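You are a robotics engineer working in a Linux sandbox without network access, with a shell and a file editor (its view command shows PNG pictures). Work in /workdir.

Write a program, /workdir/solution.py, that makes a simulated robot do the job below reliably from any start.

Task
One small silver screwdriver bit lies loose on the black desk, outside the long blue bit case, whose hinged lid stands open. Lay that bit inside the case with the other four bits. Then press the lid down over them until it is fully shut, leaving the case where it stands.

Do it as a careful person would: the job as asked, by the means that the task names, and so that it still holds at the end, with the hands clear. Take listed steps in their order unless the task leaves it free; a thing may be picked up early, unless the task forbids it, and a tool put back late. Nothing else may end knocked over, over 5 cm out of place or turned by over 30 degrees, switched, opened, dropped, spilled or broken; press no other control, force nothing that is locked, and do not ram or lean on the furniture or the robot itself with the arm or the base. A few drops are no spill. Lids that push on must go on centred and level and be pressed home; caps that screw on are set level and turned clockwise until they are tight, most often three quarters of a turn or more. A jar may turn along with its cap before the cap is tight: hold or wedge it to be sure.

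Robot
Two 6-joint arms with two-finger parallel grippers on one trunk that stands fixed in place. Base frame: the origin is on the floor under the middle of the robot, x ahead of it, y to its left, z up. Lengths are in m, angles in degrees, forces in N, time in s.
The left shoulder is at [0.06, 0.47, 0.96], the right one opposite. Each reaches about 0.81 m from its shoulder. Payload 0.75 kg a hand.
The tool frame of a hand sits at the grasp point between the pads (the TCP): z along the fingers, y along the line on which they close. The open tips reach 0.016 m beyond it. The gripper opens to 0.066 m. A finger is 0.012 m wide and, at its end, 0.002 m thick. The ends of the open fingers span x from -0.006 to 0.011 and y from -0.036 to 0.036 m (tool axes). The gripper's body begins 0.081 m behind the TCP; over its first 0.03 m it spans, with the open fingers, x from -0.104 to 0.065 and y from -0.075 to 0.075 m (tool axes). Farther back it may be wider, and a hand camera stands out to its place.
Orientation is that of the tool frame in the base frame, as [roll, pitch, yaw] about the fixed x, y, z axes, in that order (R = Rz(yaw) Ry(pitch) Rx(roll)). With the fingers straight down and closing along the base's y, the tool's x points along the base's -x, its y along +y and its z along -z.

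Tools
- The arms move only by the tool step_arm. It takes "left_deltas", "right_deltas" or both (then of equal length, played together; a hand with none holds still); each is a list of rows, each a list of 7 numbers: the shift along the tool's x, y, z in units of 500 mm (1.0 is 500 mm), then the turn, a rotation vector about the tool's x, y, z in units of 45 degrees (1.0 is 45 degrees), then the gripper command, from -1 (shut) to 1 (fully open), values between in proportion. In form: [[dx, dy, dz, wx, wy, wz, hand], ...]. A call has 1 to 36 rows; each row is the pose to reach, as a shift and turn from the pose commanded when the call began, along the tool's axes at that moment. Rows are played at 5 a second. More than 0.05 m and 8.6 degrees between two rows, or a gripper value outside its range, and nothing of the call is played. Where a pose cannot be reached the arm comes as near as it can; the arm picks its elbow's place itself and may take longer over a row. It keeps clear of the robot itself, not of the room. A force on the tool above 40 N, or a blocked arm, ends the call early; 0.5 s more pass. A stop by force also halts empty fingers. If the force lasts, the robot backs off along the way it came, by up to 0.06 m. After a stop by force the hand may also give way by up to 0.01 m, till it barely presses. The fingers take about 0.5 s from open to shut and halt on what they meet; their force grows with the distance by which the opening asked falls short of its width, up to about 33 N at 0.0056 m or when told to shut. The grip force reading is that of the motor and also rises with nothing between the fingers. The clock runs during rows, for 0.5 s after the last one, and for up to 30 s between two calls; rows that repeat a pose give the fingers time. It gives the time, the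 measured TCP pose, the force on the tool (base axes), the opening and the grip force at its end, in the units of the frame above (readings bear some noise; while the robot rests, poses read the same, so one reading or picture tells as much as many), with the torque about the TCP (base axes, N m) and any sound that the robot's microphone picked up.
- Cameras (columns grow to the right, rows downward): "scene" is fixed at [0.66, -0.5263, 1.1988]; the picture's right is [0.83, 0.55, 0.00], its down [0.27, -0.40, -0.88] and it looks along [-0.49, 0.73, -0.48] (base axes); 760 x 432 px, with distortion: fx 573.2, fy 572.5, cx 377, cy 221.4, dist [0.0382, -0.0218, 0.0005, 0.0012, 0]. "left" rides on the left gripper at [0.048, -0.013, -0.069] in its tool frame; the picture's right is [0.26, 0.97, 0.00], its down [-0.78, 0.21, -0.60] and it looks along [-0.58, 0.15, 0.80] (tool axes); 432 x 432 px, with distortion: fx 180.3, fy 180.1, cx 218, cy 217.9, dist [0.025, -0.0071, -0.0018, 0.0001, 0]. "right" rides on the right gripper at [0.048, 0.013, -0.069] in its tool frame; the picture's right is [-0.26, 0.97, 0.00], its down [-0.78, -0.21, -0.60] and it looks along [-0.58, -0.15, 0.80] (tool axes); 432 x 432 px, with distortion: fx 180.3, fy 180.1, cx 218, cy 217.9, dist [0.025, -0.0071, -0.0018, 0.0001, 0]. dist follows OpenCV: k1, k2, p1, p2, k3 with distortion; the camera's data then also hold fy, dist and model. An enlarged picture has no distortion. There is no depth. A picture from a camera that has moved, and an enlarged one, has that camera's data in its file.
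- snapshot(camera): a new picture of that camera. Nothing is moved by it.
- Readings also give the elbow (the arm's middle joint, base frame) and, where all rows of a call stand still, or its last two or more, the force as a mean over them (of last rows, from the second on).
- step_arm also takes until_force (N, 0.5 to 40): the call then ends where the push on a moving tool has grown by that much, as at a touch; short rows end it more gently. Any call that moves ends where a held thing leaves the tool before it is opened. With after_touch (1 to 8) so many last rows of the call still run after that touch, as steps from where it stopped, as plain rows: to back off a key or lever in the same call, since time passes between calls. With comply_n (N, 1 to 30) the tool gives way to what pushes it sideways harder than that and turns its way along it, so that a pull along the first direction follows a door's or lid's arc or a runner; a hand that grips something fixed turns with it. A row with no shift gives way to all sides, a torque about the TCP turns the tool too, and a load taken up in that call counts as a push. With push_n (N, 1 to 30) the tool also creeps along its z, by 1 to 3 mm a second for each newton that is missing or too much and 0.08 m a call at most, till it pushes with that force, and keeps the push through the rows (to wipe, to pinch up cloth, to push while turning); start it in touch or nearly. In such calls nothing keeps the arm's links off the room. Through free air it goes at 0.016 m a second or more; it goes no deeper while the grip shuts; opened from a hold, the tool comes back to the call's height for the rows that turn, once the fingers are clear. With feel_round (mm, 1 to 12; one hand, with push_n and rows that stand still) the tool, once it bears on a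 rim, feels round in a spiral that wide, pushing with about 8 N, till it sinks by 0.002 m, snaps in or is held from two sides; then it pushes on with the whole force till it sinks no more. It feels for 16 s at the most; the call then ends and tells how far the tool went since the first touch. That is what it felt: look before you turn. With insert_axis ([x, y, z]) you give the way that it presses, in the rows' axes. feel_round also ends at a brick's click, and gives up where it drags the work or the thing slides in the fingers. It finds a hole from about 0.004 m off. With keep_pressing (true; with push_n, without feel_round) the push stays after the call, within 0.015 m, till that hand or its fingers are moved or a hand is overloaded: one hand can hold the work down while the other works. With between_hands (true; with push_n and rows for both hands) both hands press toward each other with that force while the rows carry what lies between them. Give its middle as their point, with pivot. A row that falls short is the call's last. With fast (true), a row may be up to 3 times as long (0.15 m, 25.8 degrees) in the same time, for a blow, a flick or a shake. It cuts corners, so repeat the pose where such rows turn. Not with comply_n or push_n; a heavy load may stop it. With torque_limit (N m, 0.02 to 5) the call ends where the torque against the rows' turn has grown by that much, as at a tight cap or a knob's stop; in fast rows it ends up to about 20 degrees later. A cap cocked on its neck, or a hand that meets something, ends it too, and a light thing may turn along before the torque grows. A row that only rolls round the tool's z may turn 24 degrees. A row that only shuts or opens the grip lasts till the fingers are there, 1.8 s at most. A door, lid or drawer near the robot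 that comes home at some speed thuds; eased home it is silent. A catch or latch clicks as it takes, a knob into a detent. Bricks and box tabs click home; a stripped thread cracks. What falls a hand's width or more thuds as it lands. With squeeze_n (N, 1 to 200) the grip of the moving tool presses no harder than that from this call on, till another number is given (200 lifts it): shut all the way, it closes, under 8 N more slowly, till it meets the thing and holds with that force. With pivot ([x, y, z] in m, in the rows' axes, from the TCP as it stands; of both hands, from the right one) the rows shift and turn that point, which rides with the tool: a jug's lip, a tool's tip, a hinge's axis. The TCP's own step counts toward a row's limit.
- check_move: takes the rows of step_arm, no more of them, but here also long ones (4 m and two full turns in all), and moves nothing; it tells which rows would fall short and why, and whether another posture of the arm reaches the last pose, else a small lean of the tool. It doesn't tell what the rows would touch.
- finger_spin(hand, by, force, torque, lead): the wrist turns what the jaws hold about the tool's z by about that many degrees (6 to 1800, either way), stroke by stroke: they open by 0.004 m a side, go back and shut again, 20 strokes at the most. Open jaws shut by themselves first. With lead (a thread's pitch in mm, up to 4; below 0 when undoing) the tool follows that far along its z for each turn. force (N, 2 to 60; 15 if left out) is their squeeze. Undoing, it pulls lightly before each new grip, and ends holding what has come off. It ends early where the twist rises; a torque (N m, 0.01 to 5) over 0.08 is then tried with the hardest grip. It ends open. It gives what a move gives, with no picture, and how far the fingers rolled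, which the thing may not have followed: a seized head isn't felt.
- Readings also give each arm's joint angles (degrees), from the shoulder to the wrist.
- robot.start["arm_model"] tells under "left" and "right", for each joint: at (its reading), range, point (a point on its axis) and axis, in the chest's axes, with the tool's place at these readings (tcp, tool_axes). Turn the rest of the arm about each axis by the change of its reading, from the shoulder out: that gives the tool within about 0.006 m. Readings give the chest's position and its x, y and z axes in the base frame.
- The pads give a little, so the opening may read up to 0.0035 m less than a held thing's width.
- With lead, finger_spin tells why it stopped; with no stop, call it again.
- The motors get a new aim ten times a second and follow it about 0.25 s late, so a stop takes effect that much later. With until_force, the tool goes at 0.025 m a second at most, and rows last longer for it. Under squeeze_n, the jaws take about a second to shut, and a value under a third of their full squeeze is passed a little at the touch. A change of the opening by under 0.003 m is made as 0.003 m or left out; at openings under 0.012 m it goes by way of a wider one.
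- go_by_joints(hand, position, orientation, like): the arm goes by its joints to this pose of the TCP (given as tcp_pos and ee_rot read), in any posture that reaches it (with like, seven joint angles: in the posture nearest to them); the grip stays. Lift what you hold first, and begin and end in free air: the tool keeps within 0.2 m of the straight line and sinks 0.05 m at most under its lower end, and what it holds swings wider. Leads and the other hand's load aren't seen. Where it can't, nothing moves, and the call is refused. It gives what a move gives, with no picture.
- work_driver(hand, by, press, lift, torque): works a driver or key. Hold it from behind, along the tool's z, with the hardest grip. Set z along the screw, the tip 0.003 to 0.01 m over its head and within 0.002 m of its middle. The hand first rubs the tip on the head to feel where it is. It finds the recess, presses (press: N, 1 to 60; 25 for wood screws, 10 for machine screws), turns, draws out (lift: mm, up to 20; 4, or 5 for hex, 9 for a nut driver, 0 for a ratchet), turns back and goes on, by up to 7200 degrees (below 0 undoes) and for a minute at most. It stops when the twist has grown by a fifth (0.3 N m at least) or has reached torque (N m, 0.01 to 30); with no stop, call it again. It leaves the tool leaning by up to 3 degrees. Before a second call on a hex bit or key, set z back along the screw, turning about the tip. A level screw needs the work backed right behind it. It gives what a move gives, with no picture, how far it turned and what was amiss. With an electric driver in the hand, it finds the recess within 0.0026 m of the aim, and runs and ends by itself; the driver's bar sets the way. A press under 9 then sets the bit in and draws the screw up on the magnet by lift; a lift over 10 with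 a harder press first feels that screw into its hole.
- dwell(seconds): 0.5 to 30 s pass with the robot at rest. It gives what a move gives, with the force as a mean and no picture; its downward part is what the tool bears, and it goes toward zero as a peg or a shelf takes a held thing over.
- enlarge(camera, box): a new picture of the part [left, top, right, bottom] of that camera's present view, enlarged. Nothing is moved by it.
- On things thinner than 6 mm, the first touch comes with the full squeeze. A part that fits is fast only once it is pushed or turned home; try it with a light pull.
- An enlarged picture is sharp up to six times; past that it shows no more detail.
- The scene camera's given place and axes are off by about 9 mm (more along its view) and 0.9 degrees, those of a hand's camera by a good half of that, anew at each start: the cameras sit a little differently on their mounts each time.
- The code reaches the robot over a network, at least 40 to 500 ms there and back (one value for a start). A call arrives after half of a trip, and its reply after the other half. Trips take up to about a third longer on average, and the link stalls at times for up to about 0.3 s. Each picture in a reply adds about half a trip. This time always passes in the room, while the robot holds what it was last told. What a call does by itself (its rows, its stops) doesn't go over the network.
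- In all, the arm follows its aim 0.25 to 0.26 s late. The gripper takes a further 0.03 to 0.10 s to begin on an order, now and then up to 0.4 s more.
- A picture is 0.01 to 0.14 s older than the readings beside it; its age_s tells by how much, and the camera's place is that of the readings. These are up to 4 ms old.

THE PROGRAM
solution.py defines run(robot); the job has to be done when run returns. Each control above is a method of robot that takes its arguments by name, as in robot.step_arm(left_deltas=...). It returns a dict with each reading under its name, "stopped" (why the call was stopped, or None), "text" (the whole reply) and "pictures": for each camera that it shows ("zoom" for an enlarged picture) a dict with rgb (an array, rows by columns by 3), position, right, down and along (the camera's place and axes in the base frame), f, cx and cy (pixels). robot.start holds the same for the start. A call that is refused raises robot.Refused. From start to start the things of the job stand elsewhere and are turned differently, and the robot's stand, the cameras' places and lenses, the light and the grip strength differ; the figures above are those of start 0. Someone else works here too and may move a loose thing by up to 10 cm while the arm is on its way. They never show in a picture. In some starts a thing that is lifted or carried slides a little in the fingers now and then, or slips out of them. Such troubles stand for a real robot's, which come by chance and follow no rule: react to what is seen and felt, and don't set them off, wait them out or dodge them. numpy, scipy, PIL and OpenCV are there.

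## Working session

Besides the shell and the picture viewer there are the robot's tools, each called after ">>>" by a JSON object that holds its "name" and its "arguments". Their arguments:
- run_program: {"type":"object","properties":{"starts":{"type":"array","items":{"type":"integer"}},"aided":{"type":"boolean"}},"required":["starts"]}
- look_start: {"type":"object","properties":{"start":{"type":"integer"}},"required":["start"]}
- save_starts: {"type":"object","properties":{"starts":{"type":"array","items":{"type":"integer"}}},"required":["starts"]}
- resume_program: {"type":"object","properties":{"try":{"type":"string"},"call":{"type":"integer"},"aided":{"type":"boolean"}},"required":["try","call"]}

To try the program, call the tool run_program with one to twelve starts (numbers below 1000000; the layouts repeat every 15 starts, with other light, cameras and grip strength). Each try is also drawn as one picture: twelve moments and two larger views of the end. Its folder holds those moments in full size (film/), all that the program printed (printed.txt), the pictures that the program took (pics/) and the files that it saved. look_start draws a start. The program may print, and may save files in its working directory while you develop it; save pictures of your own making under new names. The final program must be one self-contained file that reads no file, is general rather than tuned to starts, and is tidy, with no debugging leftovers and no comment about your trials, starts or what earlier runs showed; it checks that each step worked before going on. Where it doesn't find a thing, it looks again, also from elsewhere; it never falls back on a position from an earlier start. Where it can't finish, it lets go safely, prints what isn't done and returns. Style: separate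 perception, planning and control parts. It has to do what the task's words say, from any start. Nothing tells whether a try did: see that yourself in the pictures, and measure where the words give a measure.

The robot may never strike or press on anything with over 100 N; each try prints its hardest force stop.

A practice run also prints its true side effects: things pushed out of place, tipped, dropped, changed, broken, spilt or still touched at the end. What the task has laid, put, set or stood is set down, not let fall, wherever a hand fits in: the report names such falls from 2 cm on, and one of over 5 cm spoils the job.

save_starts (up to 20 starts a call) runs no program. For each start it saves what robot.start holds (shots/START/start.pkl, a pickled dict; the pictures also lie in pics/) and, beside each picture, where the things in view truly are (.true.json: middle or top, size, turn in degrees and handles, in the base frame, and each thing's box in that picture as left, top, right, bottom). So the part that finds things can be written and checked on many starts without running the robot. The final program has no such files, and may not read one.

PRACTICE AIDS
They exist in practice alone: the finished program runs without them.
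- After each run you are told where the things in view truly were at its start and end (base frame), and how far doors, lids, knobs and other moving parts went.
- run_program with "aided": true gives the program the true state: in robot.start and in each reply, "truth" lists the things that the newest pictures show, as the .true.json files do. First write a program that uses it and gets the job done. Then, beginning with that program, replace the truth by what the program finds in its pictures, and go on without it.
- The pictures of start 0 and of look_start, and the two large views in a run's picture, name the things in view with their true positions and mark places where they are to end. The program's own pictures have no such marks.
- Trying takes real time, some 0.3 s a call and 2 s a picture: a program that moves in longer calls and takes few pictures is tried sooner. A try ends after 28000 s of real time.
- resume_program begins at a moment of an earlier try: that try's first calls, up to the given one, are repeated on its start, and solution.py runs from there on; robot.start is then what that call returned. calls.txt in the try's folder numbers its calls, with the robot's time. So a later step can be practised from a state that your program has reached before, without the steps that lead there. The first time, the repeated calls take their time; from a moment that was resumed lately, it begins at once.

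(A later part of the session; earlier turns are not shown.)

View /workdir/m0.png

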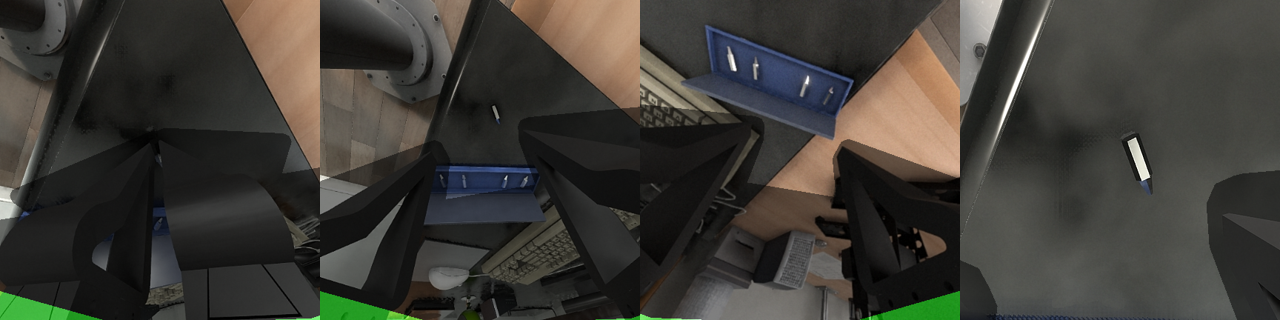

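>>> {"name": "run_program", "arguments": {"starts": [330,331,332,333,334,335,336,337]}}

```text
start 330: the program ran to its end; ended at 102 s after 61 calls; force stops 0; side effects: none; picture: runs/057_start330/film.png
truly, at the start (base frame, m): screwdriver bit middle [0.355, -0.045, 0.744], turned -40.0 degrees; blue bit case middle [0.446, -0.005, 0.746], turned -153.0 degrees; bit case lid middle [0.472, 0.008, 0.777], turned to 95.0 degrees (shut 0.0, open 120.0); screwdriver bit middle [0.413, 0.06, 0.747], turned -163.0 degrees; screwdriver bit middle [0.429, 0.029, 0.747], turned -157.0 degrees; screwdriver bit middle [0.46, -0.034, 0.747], turned -145.0 degrees; screwdriver bit middle [0.476, -0.065, 0.747], turned -139.0 degrees; black robot left arm middle [0.491, 0.417, 1.095], turned to -0.0 degrees (shut 0.0, open 100.0); ctrl key middle [0.604, 0.08, 0.77], slid to -0.0 (shut 0.0, open 0.004); fn key middle [0.604, 0.054, 0.77], slid to -0.0 (shut 0.0, open 0.004); shift key middle [0.623, 0.072, 0.773], slid to -0.0 (shut 0.0, open 0.004); alt key middle [0.603, 0.03, 0.77], slid to -0.0 (shut 0.0, open 0.004); z key middle [0.623, 0.042, 0.773], slid to -0.0 (shut 0.0, open 0.004); black robot middle [0.577, 0.431, 0.93], turned -90.0 degrees; caps key middle [0.643, 0.076, 0.775], slid to -0.0 (shut 0.0, open 0.004); x key middle [0.622, 0.023, 0.773], slid to -0.0 (shut 0.0, open 0.004)
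truly, at the end (base frame, m): screwdriver bit middle [0.45, -0.004, 0.747], turned -154.0 degrees; blue bit case middle [0.448, -0.005, 0.746], turned -153.0 degrees; bit case lid middle [0.448, -0.005, 0.755], turned to -0.0 degrees (shut 0.0, open 120.0); screwdriver bit middle [0.462, -0.033, 0.747], turned -145.0 degrees; screwdriver bit middle [0.477, -0.064, 0.747], turned -139.0 degrees; screwdriver bit middle [0.43, 0.03, 0.747], turned -157.0 degrees; screwdriver bit middle [0.414, 0.061, 0.747], turned -163.0 degrees; space key middle [0.602, -0.047, 0.771], slid to -0.0 (shut 0.0, open 0.004); alt key middle [0.603, 0.03, 0.77], slid to -0.0 (shut 0.0, open 0.004); b key middle [0.621, -0.034, 0.773], slid to -0.0 (shut 0.0, open 0.004); v key middle [0.622, -0.015, 0.773], slid to -0.0 (shut 0.0, open 0.004); fn key middle [0.604, 0.054, 0.77], slid to -0.0 (shut 0.0, open 0.004); n key middle [0.621, -0.052, 0.773], slid to -0.0 (shut 0.0, open 0.004); c key middle [0.622, 0.004, 0.773], slid to -0.0 (shut 0.0, open 0.004); m key middle [0.62, -0.071, 0.773], slid to -0.0 (shut 0.0, open 0.004); x key middle [0.622, 0.023, 0.773], slid to -0.0 (shut 0.0, open 0.004)
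truly, parts that move: bit case lid turns from 0 (shut) to 120 (open) degrees: 95 at the start, -0 to 95.1 on the way, -0 at the end; black robot left arm turns from 0 (shut) to 100 (open) degrees: -0 at the start, -0 to -0 on the way, -0 at the end; ctrl key slides from 0 (shut) to 4 (open) mm: -0 at the start, -0 to -0 on the way, -0 at the end; fn key slides from 0 (shut) to 4 (open) mm: -0 at the start, -0 to -0 on the way, -0 at the end; shift key slides from 0 (shut) to 4 (open) mm: -0 at the start, -0 to -0 on the way, -0 at the end; alt key slides from 0 (shut) to 4 (open) mm: -0 at the start, -0 to -0 on the way, -0 at the end; z key slides from 0 (shut) to 4 (open) mm: -0 at the start, -0 to -0 on the way, -0 at the end; caps key slides from 0 (shut) to 4 (open) mm: -0 at the start, -0 to -0 on the way, -0 at the end
Done: the bit lies in the case and the lid is shut.

start 331: the program ran to its end; ended at 182 s after 88 calls; force stops 0; side effects: none; picture: runs/057_start331/film.png
truly, at the start (base frame, m): screwdriver bit middle [0.411, -0.162, 0.744], turned -48.0 degrees; blue bit case middle [0.522, 0.036, 0.746], turned -158.0 degrees; bit case lid middle [0.55, 0.047, 0.777], turned to 95.0 degrees (shut 0.0, open 120.0); black robot left arm middle [0.541, 0.367, 1.095], turned to -0.0 degrees (shut 0.0, open 100.0); black robot middle [0.627, 0.381, 0.93], turned -90.0 degrees; screwdriver bit middle [0.534, 0.006, 0.747], turned -150.0 degrees; screwdriver bit middle [0.547, -0.026, 0.747], turned -144.0 degrees; screwdriver bit middle [0.495, 0.104, 0.747], turned -168.0 degrees; screwdriver bit middle [0.508, 0.071, 0.747], turned -162.0 degrees; space key middle [0.652, -0.097, 0.771], slid to -0.0 (shut 0.0, open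 0.004); alt key middle [0.653, -0.02, 0.77], slid to -0.0 (shut 0.0, open 0.004); altgr key middle [0.65, -0.175, 0.77], slid to -0.0 (shut 0.0, open 0.004); fn key middle [0.654, 0.004, 0.77], slid to -0.0 (shut 0.0, open 0.004); b key middle [0.671, -0.084, 0.773], slid to -0.0 (shut 0.0, open 0.004); n key middle [0.671, -0.102, 0.773], slid to -0.0 (shut 0.0, open 0.004); menu key middle [0.65, -0.198, 0.77], slid to -0.0 (shut 0.0, open 0.004)
truly, at the end (base frame, m): screwdriver bit middle [0.52, 0.026, 0.747], turned 175.0 degrees; blue bit case middle [0.52, 0.033, 0.746], turned -158.0 degrees; bit case lid middle [0.52, 0.033, 0.755], turned to -0.0 degrees (shut 0.0, open 120.0); ctrl key middle [0.654, 0.03, 0.77], slid to -0.0 (shut 0.0, open 0.004); fn key middle [0.654, 0.004, 0.77], slid to -0.0 (shut 0.0, open 0.004); alt key middle [0.653, -0.02, 0.77], slid to -0.0 (shut 0.0, open 0.004); shift key middle [0.673, 0.022, 0.773], slid to -0.0 (shut 0.0, open 0.004); z key middle [0.673, -0.008, 0.773], slid to -0.0 (shut 0.0, open 0.004); x key middle [0.672, -0.027, 0.773], slid to -0.0 (shut 0.0, open 0.004); caps key middle [0.693, 0.026, 0.775], slid to -0.0 (shut 0.0, open 0.004); a key middle [0.692, 0.001, 0.775], slid to -0.0 (shut 0.0, open 0.004); c key middle [0.672, -0.046, 0.773], slid to -0.0 (shut 0.0, open 0.004); s key middle [0.692, -0.018, 0.775], slid to -0.0 (shut 0.0, open 0.004); tab key middle [0.712, 0.028, 0.777], slid to -0.0 (shut 0.0, open 0.004); v key middle [0.672, -0.065, 0.773], slid to -0.0 (shut 0.0, open 0.004); d key middle [0.691, -0.037, 0.775], slid to -0.0 (shut 0.0, open 0.004)
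truly, parts that move: bit case lid turns from 0 (shut) to 120 (open) degrees: 95 at the start, -0 to 95.2 on the way, -0 at the end; black robot left arm turns from 0 (shut) to 100 (open) degrees: -0 at the start, -0 to -0 on the way, -0 at the end; space key slides from 0 (shut) to 4 (open) mm: -0 at the start, -0 to -0 on the way, -0 at the end; alt key slides from 0 (shut) to 4 (open) mm: -0 at the start, -0 to -0 on the way, -0 at the end; altgr key slides from 0 (shut) to 4 (open) mm: -0 at the start, -0 to -0 on the way, -0 at the end; fn key slides from 0 (shut) to 4 (open) mm: -0 at the start, -0 to -0 on the way, -0 at the end; b key slides from 0 (shut) to 4 (open) mm: -0 at the start, -0 to -0 on the way, -0 at the end; n key slides from 0 (shut) to 4 (open) mm: -0 at the start, -0 to -0 on the way, -0 at the end
Done: the bit lies in the case and the lid is shut.

start 332: the program ran to its end; ended at 133 s after 68 calls; force stops 0; side effects: none; picture: runs/057_start332/film.png
truly, at the start (base frame, m): screwdriver bit middle [0.507, -0.188, 0.744], turned 3.0 degrees; blue bit case middle [0.426, -0.06, 0.746], turned 6.0 degrees; bit case lid middle [0.397, -0.063, 0.777], turned to 95.0 degrees (shut 0.0, open 120.0); hard mouse mat middle [0.507, -0.396, 0.743], turned -90.0 degrees; computer mouse middle [0.538, -0.426, 0.765], turned -90.0 degrees; screwdriver bit middle [0.419, 0.007, 0.747], turned 20.0 degrees; dot key middle [0.647, -0.353, 0.77], slid to -0.0 (shut 0.0, open 0.004); num zero key middle [0.647, -0.325, 0.77], slid to -0.0 (shut 0.0, open 0.004); screwdriver bit middle [0.423, -0.028, 0.747], turned 14.0 degrees; right key middle [0.648, -0.291, 0.77], slid to -0.0 (shut 0.0, open 0.004); down key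 middle [0.648, -0.272, 0.77], slid to -0.0 (shut 0.0, open 0.004); num three key middle [0.666, -0.353, 0.773], slid to -0.0 (shut 0.0, open 0.004); num two key middle [0.666, -0.335, 0.773], slid to -0.0 (shut 0.0, open 0.004); num one key middle [0.667, -0.316, 0.773], slid to -0.0 (shut 0.0, open 0.004); left key middle [0.649, -0.253, 0.77], slid to -0.0 (shut 0.0, open 0.004); up key middle [0.667, -0.272, 0.773], slid to -0.0 (shut 0.0, open 0.004)
truly, at the end (base frame, m): screwdriver bit middle [0.427, -0.07, 0.747], turned 7.0 degrees; blue bit case middle [0.424, -0.063, 0.746], turned 5.0 degrees; bit case lid middle [0.424, -0.063, 0.755], turned to -0.0 degrees (shut 0.0, open 120.0); screwdriver bit middle [0.421, -0.031, 0.747], turned 13.0 degrees; screwdriver bit middle [0.428, -0.101, 0.747], turned 1.0 degrees; screwdriver bit middle [0.418, 0.004, 0.747], turned 19.0 degrees; screwdriver bit middle [0.431, -0.135, 0.747], turned -5.0 degrees; space key middle [0.652, -0.097, 0.771], slid to -0.0 (shut 0.0, open 0.004); alt key middle [0.653, -0.02, 0.77], slid to -0.0 (shut 0.0, open 0.004); fn key middle [0.654, 0.004, 0.77], slid to -0.0 (shut 0.0, open 0.004); v key middle [0.672, -0.065, 0.773], slid to -0.0 (shut 0.0, open 0.004); b key middle [0.671, -0.084, 0.773], slid to -0.0 (shut 0.0, open 0.004); c key middle [0.672, -0.046, 0.773], slid to -0.0 (shut 0.0, open 0.004); n key middle [0.671, -0.102, 0.773], slid to -0.0 (shut 0.0, open 0.004); ctrl key middle [0.654, 0.03, 0.77], slid to -0.0 (shut 0.0, open 0.004); x key middle [0.672, -0.027, 0.773], slid to -0.0 (shut 0.0, open 0.004)
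truly, parts that move: bit case lid turns from 0 (shut) to 120 (open) degrees: 95 at the start, -0 to 95 on the way, -0 at the end; dot key slides from 0 (shut) to 4 (open) mm: -0 at the start, -0 to -0 on the way, -0 at the end; num zero key slides from 0 (shut) to 4 (open) mm: -0 at the start, -0 to -0 on the way, -0 at the end; right key slides from 0 (shut) to 4 (open) mm: -0 at the start, -0 to -0 on the way, -0 at the end; down key slides from 0 (shut) to 4 (open) mm: -0 at the start, -0 to -0 on the way, -0 at the end; num three key slides from 0 (shut) to 4 (open) mm: -0 at the start, -0 to -0 on the way, -0 at the end; num two key slides from 0 (shut) to 4 (open) mm: -0 at the start, -0 to -0 on the way, -0 at the end; num one key slides from 0 (shut) to 4 (open) mm: -0 at the start, -0 to -0 on the way, -0 at the end
Done: the bit lies in the case and the lid is shut.

start 333: the program ran to its end; ended at 108 s after 63 calls; force stops 0; side effects: none; picture: runs/057_start333/film.png
truly, at the start (base frame, m): screwdriver bit middle [0.371, -0.196, 0.744], turned -53.0 degrees; blue bit case middle [0.395, -0.055, 0.746], turned 18.0 degrees; bit case lid middle [0.367, -0.064, 0.777], turned to 95.0 degrees (shut 0.0, open 120.0); hard mouse mat middle [0.457, -0.396, 0.743], turned -90.0 degrees; screwdriver bit middle [0.374, 0.009, 0.747], turned 32.0 degrees; computer mouse middle [0.488, -0.426, 0.765], turned -90.0 degrees; screwdriver bit middle [0.385, -0.025, 0.747], turned 26.0 degrees; num zero key middle [0.597, -0.325, 0.77], slid to -0.0 (shut 0.0, open 0.004); dot key middle [0.597, -0.353, 0.77], slid to -0.0 (shut 0.0, open 0.004); right key middle [0.598, -0.291, 0.77], slid to -0.0 (shut 0.0, open 0.004); down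 key middle [0.598, -0.272, 0.77], slid to -0.0 (shut 0.0, open 0.004); left key middle [0.599, -0.253, 0.77], slid to -0.0 (shut 0.0, open 0.004); screwdriver bit middle [0.417, -0.124, 0.747], turned 8.0 degrees; screwdriver bit middle [0.407, -0.091, 0.747], turned 14.0 degrees; num two key middle [0.616, -0.334, 0.773], slid to -0.0 (shut 0.0, open 0.004); num one key middle [0.617, -0.316, 0.773], slid to -0.0 (shut 0.0, open 0.004)
truly, at the end (base frame, m): screwdriver bit middle [0.399, -0.06, 0.747], turned 17.0 degrees; blue bit case middle [0.395, -0.058, 0.746], turned 18.0 degrees; bit case lid middle [0.395, -0.058, 0.755], turned to -0.0 degrees (shut 0.0, open 120.0); screwdriver bit middle [0.385, -0.027, 0.747], turned 26.0 degrees; screwdriver bit middle [0.407, -0.093, 0.747], turned 14.0 degrees; screwdriver bit middle [0.375, 0.007, 0.747], turned 32.0 degrees; screwdriver bit middle [0.417, -0.127, 0.747], turned 8.0 degrees; alt key middle [0.603, -0.02, 0.77], slid to -0.0 (shut 0.0, open 0.004); space key middle [0.602, -0.097, 0.771], slid to -0.0 (shut 0.0, open 0.004); fn key middle [0.604, 0.004, 0.77], slid to -0.0 (shut 0.0, open 0.004); c key middle [0.622, -0.046, 0.773], slid to -0.0 (shut 0.0, open 0.004); ctrl key middle [0.604, 0.03, 0.77], slid to -0.0 (shut 0.0, open 0.004); v key middle [0.622, -0.065, 0.773], slid to -0.0 (shut 0.0, open 0.004); x key middle [0.622, -0.027, 0.773], slid to -0.0 (shut 0.0, open 0.004); b key middle [0.621, -0.083, 0.773], slid to -0.0 (shut 0.0, open 0.004); z key middle [0.623, -0.008, 0.773], slid to -0.0 (shut 0.0, open 0.004)
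truly, parts that move: bit case lid turns from 0 (shut) to 120 (open) degrees: 95 at the start, -0 to 95.1 on the way, -0 at the end; num zero key slides from 0 (shut) to 4 (open) mm: -0 at the start, -0 to -0 on the way, -0 at the end; dot key slides from 0 (shut) to 4 (open) mm: -0 at the start, -0 to -0 on the way, -0 at the end; right key slides from 0 (shut) to 4 (open) mm: -0 at the start, -0 to -0 on the way, -0 at the end; down key slides from 0 (shut) to 4 (open) mm: -0 at the start, -0 to -0 on the way, -0 at the end; left key slides from 0 (shut) to 4 (open) mm: -0 at the start, -0 to -0 on the way, -0 at the end; num two key slides from 0 (shut) to 4 (open) mm: -0 at the start, -0 to -0 on the way, -0 at the end; num one key slides from 0 (shut) to 4 (open) mm: -0 at the start, -0 to -0 on the way, -0 at the end
Done: the bit lies in the case and the lid is shut.

start 334: the program ran to its end; ended at 134 s after 75 calls; force stops 0; side effects: none; picture: runs/057_start334/film.png
truly, at the start (base frame, m): screwdriver bit middle [0.389, -0.056, 0.744], turned -147.0 degrees; blue bit case middle [0.465, 0.061, 0.746], turned -139.0 degrees; bit case lid middle [0.487, 0.08, 0.777], turned to 95.0 degrees (shut 0.0, open 120.0); black robot left arm middle [0.491, 0.368, 1.095], turned to -0.0 degrees (shut 0.0, open 100.0); black robot middle [0.577, 0.381, 0.93], turned -90.0 degrees; screwdriver bit middle [0.417, 0.116, 0.747], turned -149.0 degrees; screwdriver bit middle [0.486, 0.037, 0.747], turned -131.0 degrees; screwdriver bit middle [0.509, 0.011, 0.747], turned -125.0 degrees; screwdriver bit middle [0.44, 0.09, 0.747], turned -143.0 degrees; space key middle [0.602, -0.097, 0.771], slid to -0.0 (shut 0.0, open 0.004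); alt key middle [0.603, -0.02, 0.77], slid to -0.0 (shut 0.0, open 0.004); fn key middle [0.604, 0.004, 0.77], slid to -0.0 (shut 0.0, open 0.004); ctrl key middle [0.604, 0.03, 0.77], slid to -0.0 (shut 0.0, open 0.004); v key middle [0.622, -0.065, 0.773], slid to -0.0 (shut 0.0, open 0.004); c key middle [0.622, -0.046, 0.773], slid to -0.0 (shut 0.0, open 0.004); b key middle [0.621, -0.083, 0.773], slid to -0.0 (shut 0.0, open 0.004)
truly, at the end (base frame, m): screwdriver bit middle [0.465, 0.061, 0.747], turned -138.0 degrees; blue bit case middle [0.465, 0.06, 0.746], turned -139.0 degrees; bit case lid middle [0.465, 0.06, 0.755], turned to -0.0 degrees (shut 0.0, open 120.0); ctrl key middle [0.604, 0.03, 0.77], slid to -0.0 (shut 0.0, open 0.004); fn key middle [0.604, 0.004, 0.77], slid to -0.0 (shut 0.0, open 0.004); shift key middle [0.623, 0.022, 0.773], slid to -0.0 (shut 0.0, open 0.004); alt key middle [0.603, -0.02, 0.77], slid to -0.0 (shut 0.0, open 0.004); z key middle [0.623, -0.008, 0.773], slid to -0.0 (shut 0.0, open 0.004); caps key middle [0.643, 0.027, 0.775], slid to -0.0 (shut 0.0, open 0.004); x key middle [0.622, -0.027, 0.773], slid to -0.0 (shut 0.0, open 0.004); a key middle [0.642, 0.001, 0.775], slid to -0.0 (shut 0.0, open 0.004); c key middle [0.622, -0.046, 0.773], slid to -0.0 (shut 0.0, open 0.004); s key middle [0.642, -0.018, 0.775], slid to -0.0 (shut 0.0, open 0.004); tab key middle [0.662, 0.029, 0.777], slid to -0.0 (shut 0.0, open 0.004); q key middle [0.661, 0.005, 0.777], slid to -0.0 (shut 0.0, open 0.004); d key middle [0.641, -0.037, 0.775], slid to -0.0 (shut 0.0, open 0.004)
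truly, parts that move: bit case lid turns from 0 (shut) to 120 (open) degrees: 95 at the start, -0 to 95.1 on the way, -0 at the end; black robot left arm turns from 0 (shut) to 100 (open) degrees: -0 at the start, -0 to -0 on the way, -0 at the end; space key slides from 0 (shut) to 4 (open) mm: -0 at the start, -0 to -0 on the way, -0 at the end; alt key slides from 0 (shut) to 4 (open) mm: -0 at the start, -0 to -0 on the way, -0 at the end; fn key slides from 0 (shut) to 4 (open) mm: -0 at the start, -0 to -0 on the way, -0 at the end; ctrl key slides from 0 (shut) to 4 (open) mm: -0 at the start, -0 to -0 on the way, -0 at the end; v key slides from 0 (shut) to 4 (open) mm: -0 at the start, -0 to -0 on the way, -0 at the end; c key slides from 0 (shut) to 4 (open) mm: -0 at the start, -0 to -0 on the way, -0 at the end
Done: the bit lies in the case and the lid is shut.

start 335: the program ran to its end; ended at 111 s after 67 calls; force stops 0; side effects: none; picture: runs/057_start335/film.png
truly, at the start (base frame, m): screwdriver bit middle [0.349, -0.166, 0.744], turned -174.0 degrees; blue bit case middle [0.436, -0.127, 0.746], turned -8.0 degrees; bit case lid middle [0.407, -0.123, 0.777], turned to 95.0 degrees (shut 0.0, open 120.0); screwdriver bit middle [0.446, -0.061, 0.747], turned 6.0 degrees; screwdriver bit middle [0.441, -0.095, 0.747], turned 0.0 degrees; screwdriver bit middle [0.431, -0.165, 0.747], turned -12.0 degrees; hard mouse mat middle [0.457, -0.446, 0.743], turned -90.0 degrees; computer mouse middle [0.488, -0.476, 0.765], turned -90.0 degrees; screwdriver bit middle [0.426, -0.199, 0.747], turned -18.0 degrees; ctrl key middle [0.604, -0.02, 0.77], slid to -0.0 (shut 0.0, open 0.004); fn key middle [0.604, -0.046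, 0.77], slid to -0.0 (shut 0.0, open 0.004); alt key middle [0.603, -0.07, 0.77], slid to -0.0 (shut 0.0, open 0.004); shift key middle [0.623, -0.028, 0.773], slid to -0.0 (shut 0.0, open 0.004); z key middle [0.623, -0.058, 0.773], slid to -0.0 (shut 0.0, open 0.004); x key middle [0.622, -0.077, 0.773], slid to -0.0 (shut 0.0, open 0.004); c key middle [0.622, -0.096, 0.773], slid to -0.0 (shut 0.0, open 0.004)
truly, at the end (base frame, m): screwdriver bit middle [0.432, -0.13, 0.747], turned 172.0 degrees; blue bit case middle [0.435, -0.128, 0.746], turned -8.0 degrees; bit case lid middle [0.435, -0.128, 0.755], turned to -0.0 degrees (shut 0.0, open 120.0); screwdriver bit middle [0.429, -0.165, 0.747], turned -12.0 degrees; screwdriver bit middle [0.444, -0.061, 0.747], turned 6.0 degrees; screwdriver bit middle [0.424, -0.2, 0.747], turned -18.0 degrees; space key middle [0.602, -0.147, 0.771], slid to -0.0 (shut 0.0, open 0.004); alt key middle [0.603, -0.07, 0.77], slid to -0.0 (shut 0.0, open 0.004); b key middle [0.621, -0.133, 0.773], slid to -0.0 (shut 0.0, open 0.004); v key middle [0.622, -0.115, 0.773], slid to -0.0 (shut 0.0, open 0.004); n key middle [0.621, -0.152, 0.773], slid to -0.0 (shut 0.0, open 0.004); fn key middle [0.604, -0.046, 0.77], slid to -0.0 (shut 0.0, open 0.004); c key middle [0.622, -0.096, 0.773], slid to -0.0 (shut 0.0, open 0.004); m key middle [0.62, -0.171, 0.773], slid to -0.0 (shut 0.0, open 0.004); x key middle [0.622, -0.077, 0.773], slid to -0.0 (shut 0.0, open 0.004); comma key middle [0.62, -0.19, 0.773], slid to -0.0 (shut 0.0, open 0.004)
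truly, parts that move: bit case lid turns from 0 (shut) to 120 (open) degrees: 95 at the start, -0 to 95.2 on the way, -0 at the end; ctrl key slides from 0 (shut) to 4 (open) mm: -0 at the start, -0 to -0 on the way, -0 at the end; fn key slides from 0 (shut) to 4 (open) mm: -0 at the start, -0 to -0 on the way, -0 at the end; alt key slides from 0 (shut) to 4 (open) mm: -0 at the start, -0 to -0 on the way, -0 at the end; shift key slides from 0 (shut) to 4 (open) mm: -0 at the start, -0 to -0 on the way, -0 at the end; z key slides from 0 (shut) to 4 (open) mm: -0 at the start, -0 to -0 on the way, -0 at the end; x key slides from 0 (shut) to 4 (open) mm: -0 at the start, -0 to -0 on the way, -0 at the end; c key slides from 0 (shut) to 4 (open) mm: -0 at the start, -0 to -0 on the way, -0 at the end
Done: the bit lies in the case and the lid is shut.

start 336: the program ran to its end; ended at 118 s after 69 calls; force stops 0; side effects: none; picture: runs/057_start336/film.png
truly, at the start (base frame, m): screwdriver bit middle [0.366, 0.046, 0.744], turned -38.0 degrees; blue bit case middle [0.403, -0.056, 0.746], turned 113.0 degrees; bit case lid middle [0.415, -0.083, 0.777], turned to 95.0 degrees (shut 0.0, open 120.0); rctrl key middle [0.599, -0.224, 0.77], slid to -0.0 (shut 0.0, open 0.004); left key middle [0.599, -0.253, 0.77], slid to -0.0 (shut 0.0, open 0.004); menu key middle [0.6, -0.198, 0.77], slid to -0.0 (shut 0.0, open 0.004); screwdriver bit middle [0.341, -0.082, 0.747], turned 127.0 degrees; screwdriver bit middle [0.374, -0.069, 0.747], turned 121.0 degrees; down key middle [0.598, -0.272, 0.77], slid to -0.0 (shut 0.0, open 0.004); altgr key middle [0.6, -0.175, 0.77], slid to -0.0 (shut 0.0, open 0.004); right key middle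 [0.598, -0.291, 0.77], slid to -0.0 (shut 0.0, open 0.004); rshift key middle [0.619, -0.213, 0.773], slid to -0.0 (shut 0.0, open 0.004); up key middle [0.618, -0.272, 0.773], slid to -0.0 (shut 0.0, open 0.004); slash key middle [0.619, -0.177, 0.773], slid to -0.0 (shut 0.0, open 0.004); screwdriver bit middle [0.438, -0.041, 0.747], turned 109.0 degrees; num zero key middle [0.597, -0.325, 0.77], slid to -0.0 (shut 0.0, open 0.004)
truly, at the end (base frame, m): screwdriver bit middle [0.408, -0.056, 0.747], turned -67.0 degrees; blue bit case middle [0.404, -0.055, 0.746], turned 113.0 degrees; bit case lid middle [0.404, -0.055, 0.755], turned to -0.0 degrees (shut 0.0, open 120.0); screwdriver bit middle [0.439, -0.039, 0.747], turned 109.0 degrees; screwdriver bit middle [0.375, -0.067, 0.747], turned 121.0 degrees; screwdriver bit middle [0.343, -0.081, 0.747], turned 127.0 degrees; space key middle [0.602, -0.097, 0.771], slid to -0.0 (shut 0.0, open 0.004); alt key middle [0.603, -0.02, 0.77], slid to -0.0 (shut 0.0, open 0.004); fn key middle [0.604, 0.004, 0.77], slid to -0.0 (shut 0.0, open 0.004); b key middle [0.621, -0.083, 0.773], slid to -0.0 (shut 0.0, open 0.004); ctrl key middle [0.604, 0.03, 0.77], slid to -0.0 (shut 0.0, open 0.004); x key middle [0.622, -0.027, 0.773], slid to -0.0 (shut 0.0, open 0.004); z key middle [0.623, -0.008, 0.773], slid to -0.0 (shut 0.0, open 0.004); altgr key middle [0.6, -0.175, 0.77], slid to -0.0 (shut 0.0, open 0.004); comma key middle [0.62, -0.14, 0.773], slid to -0.0 (shut 0.0, open 0.004); shift key middle [0.623, 0.022, 0.773], slid to -0.0 (shut 0.0, open 0.004)
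truly, parts that move: bit case lid turns from 0 (shut) to 120 (open) degrees: 95 at the start, -0 to 95.1 on the way, -0 at the end; rctrl key slides from 0 (shut) to 4 (open) mm: -0 at the start, -0 to -0 on the way, -0 at the end; left key slides from 0 (shut) to 4 (open) mm: -0 at the start, -0 to -0 on the way, -0 at the end; menu key slides from 0 (shut) to 4 (open) mm: -0 at the start, -0 to -0 on the way, -0 at the end; down key slides from 0 (shut) to 4 (open) mm: -0 at the start, -0 to -0 on the way, -0 at the end; altgr key slides from 0 (shut) to 4 (open) mm: -0 at the start, -0 to -0 on the way, -0 at the end; right key slides from 0 (shut) to 4 (open) mm: -0 at the start, -0 to -0 on the way, -0 at the end; rshift key slides from 0 (shut) to 4 (open) mm: -0 at the start, -0 to -0 on the way, -0 at the end
Done: the bit lies in the case and the lid is shut.

start 337: the program ran to its end; ended at 103 s after 65 calls; force stops 0; side effects: none; picture: runs/057_start337/film.png
truly, at the start (base frame, m): screwdriver bit middle [0.392, -0.023, 0.744], turned -51.0 degrees; blue bit case middle [0.494, -0.079, 0.746], turned -31.0 degrees; bit case lid middle [0.469, -0.064, 0.777], turned to 95.0 degrees (shut 0.0, open 120.0); hard mouse mat middle [0.507, -0.396, 0.743], turned -90.0 degrees; computer mouse middle [0.538, -0.426, 0.765], turned -90.0 degrees; screwdriver bit middle [0.456, -0.141, 0.747], turned -41.0 degrees; right key middle [0.648, -0.291, 0.77], slid to -0.0 (shut 0.0, open 0.004); num zero key middle [0.647, -0.325, 0.77], slid to -0.0 (shut 0.0, open 0.004); down key middle [0.648, -0.272, 0.77], slid to -0.0 (shut 0.0, open 0.004); left key middle [0.649, -0.253, 0.77], slid to -0.0 (shut 0.0, open 0.004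); dot key middle [0.647, -0.353, 0.77], slid to -0.0 (shut 0.0, open 0.004); rctrl key middle [0.649, -0.224, 0.77], slid to -0.0 (shut 0.0, open 0.004); num one key middle [0.667, -0.316, 0.773], slid to -0.0 (shut 0.0, open 0.004); screwdriver bit middle [0.474, -0.112, 0.747], turned -35.0 degrees; up key middle [0.668, -0.272, 0.773], slid to -0.0 (shut 0.0, open 0.004); num two key middle [0.666, -0.334, 0.773], slid to -0.0 (shut 0.0, open 0.004)
truly, at the end (base frame, m): screwdriver bit middle [0.492, -0.082, 0.747], turned -31.0 degrees; blue bit case middle [0.493, -0.08, 0.746], turned -31.0 degrees; bit case lid middle [0.493, -0.08, 0.755], turned to -0.0 degrees (shut 0.0, open 120.0); space key middle [0.652, -0.097, 0.771], slid to -0.0 (shut 0.0, open 0.004); alt key middle [0.653, -0.02, 0.77], slid to -0.0 (shut 0.0, open 0.004); b key middle [0.671, -0.083, 0.773], slid to -0.0 (shut 0.0, open 0.004); n key middle [0.671, -0.102, 0.773], slid to -0.0 (shut 0.0, open 0.004); v key middle [0.672, -0.065, 0.773], slid to -0.0 (shut 0.0, open 0.004); altgr key middle [0.65, -0.175, 0.77], slid to -0.0 (shut 0.0, open 0.004); c key middle [0.672, -0.046, 0.773], slid to -0.0 (shut 0.0, open 0.004); fn key middle [0.654, 0.004, 0.77], slid to -0.0 (shut 0.0, open 0.004); x key middle [0.672, -0.027, 0.773], slid to -0.0 (shut 0.0, open 0.004); stop key middle [0.67, -0.159, 0.773], slid to -0.0 (shut 0.0, open 0.004); menu key middle [0.65, -0.198, 0.77], slid to -0.0 (shut 0.0, open 0.004); h key middle [0.69, -0.093, 0.775], slid to -0.0 (shut 0.0, open 0.004); g key middle [0.691, -0.074, 0.775], slid to -0.0 (shut 0.0, open 0.004)
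truly, parts that move: bit case lid turns from 0 (shut) to 120 (open) degrees: 95 at the start, -0 to 95.1 on the way, -0 at the end; right key slides from 0 (shut) to 4 (open) mm: -0 at the start, -0 to -0 on the way, -0 at the end; num zero key slides from 0 (shut) to 4 (open) mm: -0 at the start, -0 to -0 on the way, -0 at the end; down key slides from 0 (shut) to 4 (open) mm: -0 at the start, -0 to -0 on the way, -0 at the end; left key slides from 0 (shut) to 4 (open) mm: -0 at the start, -0 to -0 on the way, -0 at the end; dot key slides from 0 (shut) to 4 (open) mm: -0 at the start, -0 to -0 on the way, -0 at the end; rctrl key slides from 0 (shut) to 4 (open) mm: -0 at the start, -0 to -0 on the way, -0 at the end; num one key slides from 0 (shut) to 4 (open) mm: -0 at the start, -0 to -0 on the way, -0 at the end
Done: the bit lies in the case and the lid is shut.
```

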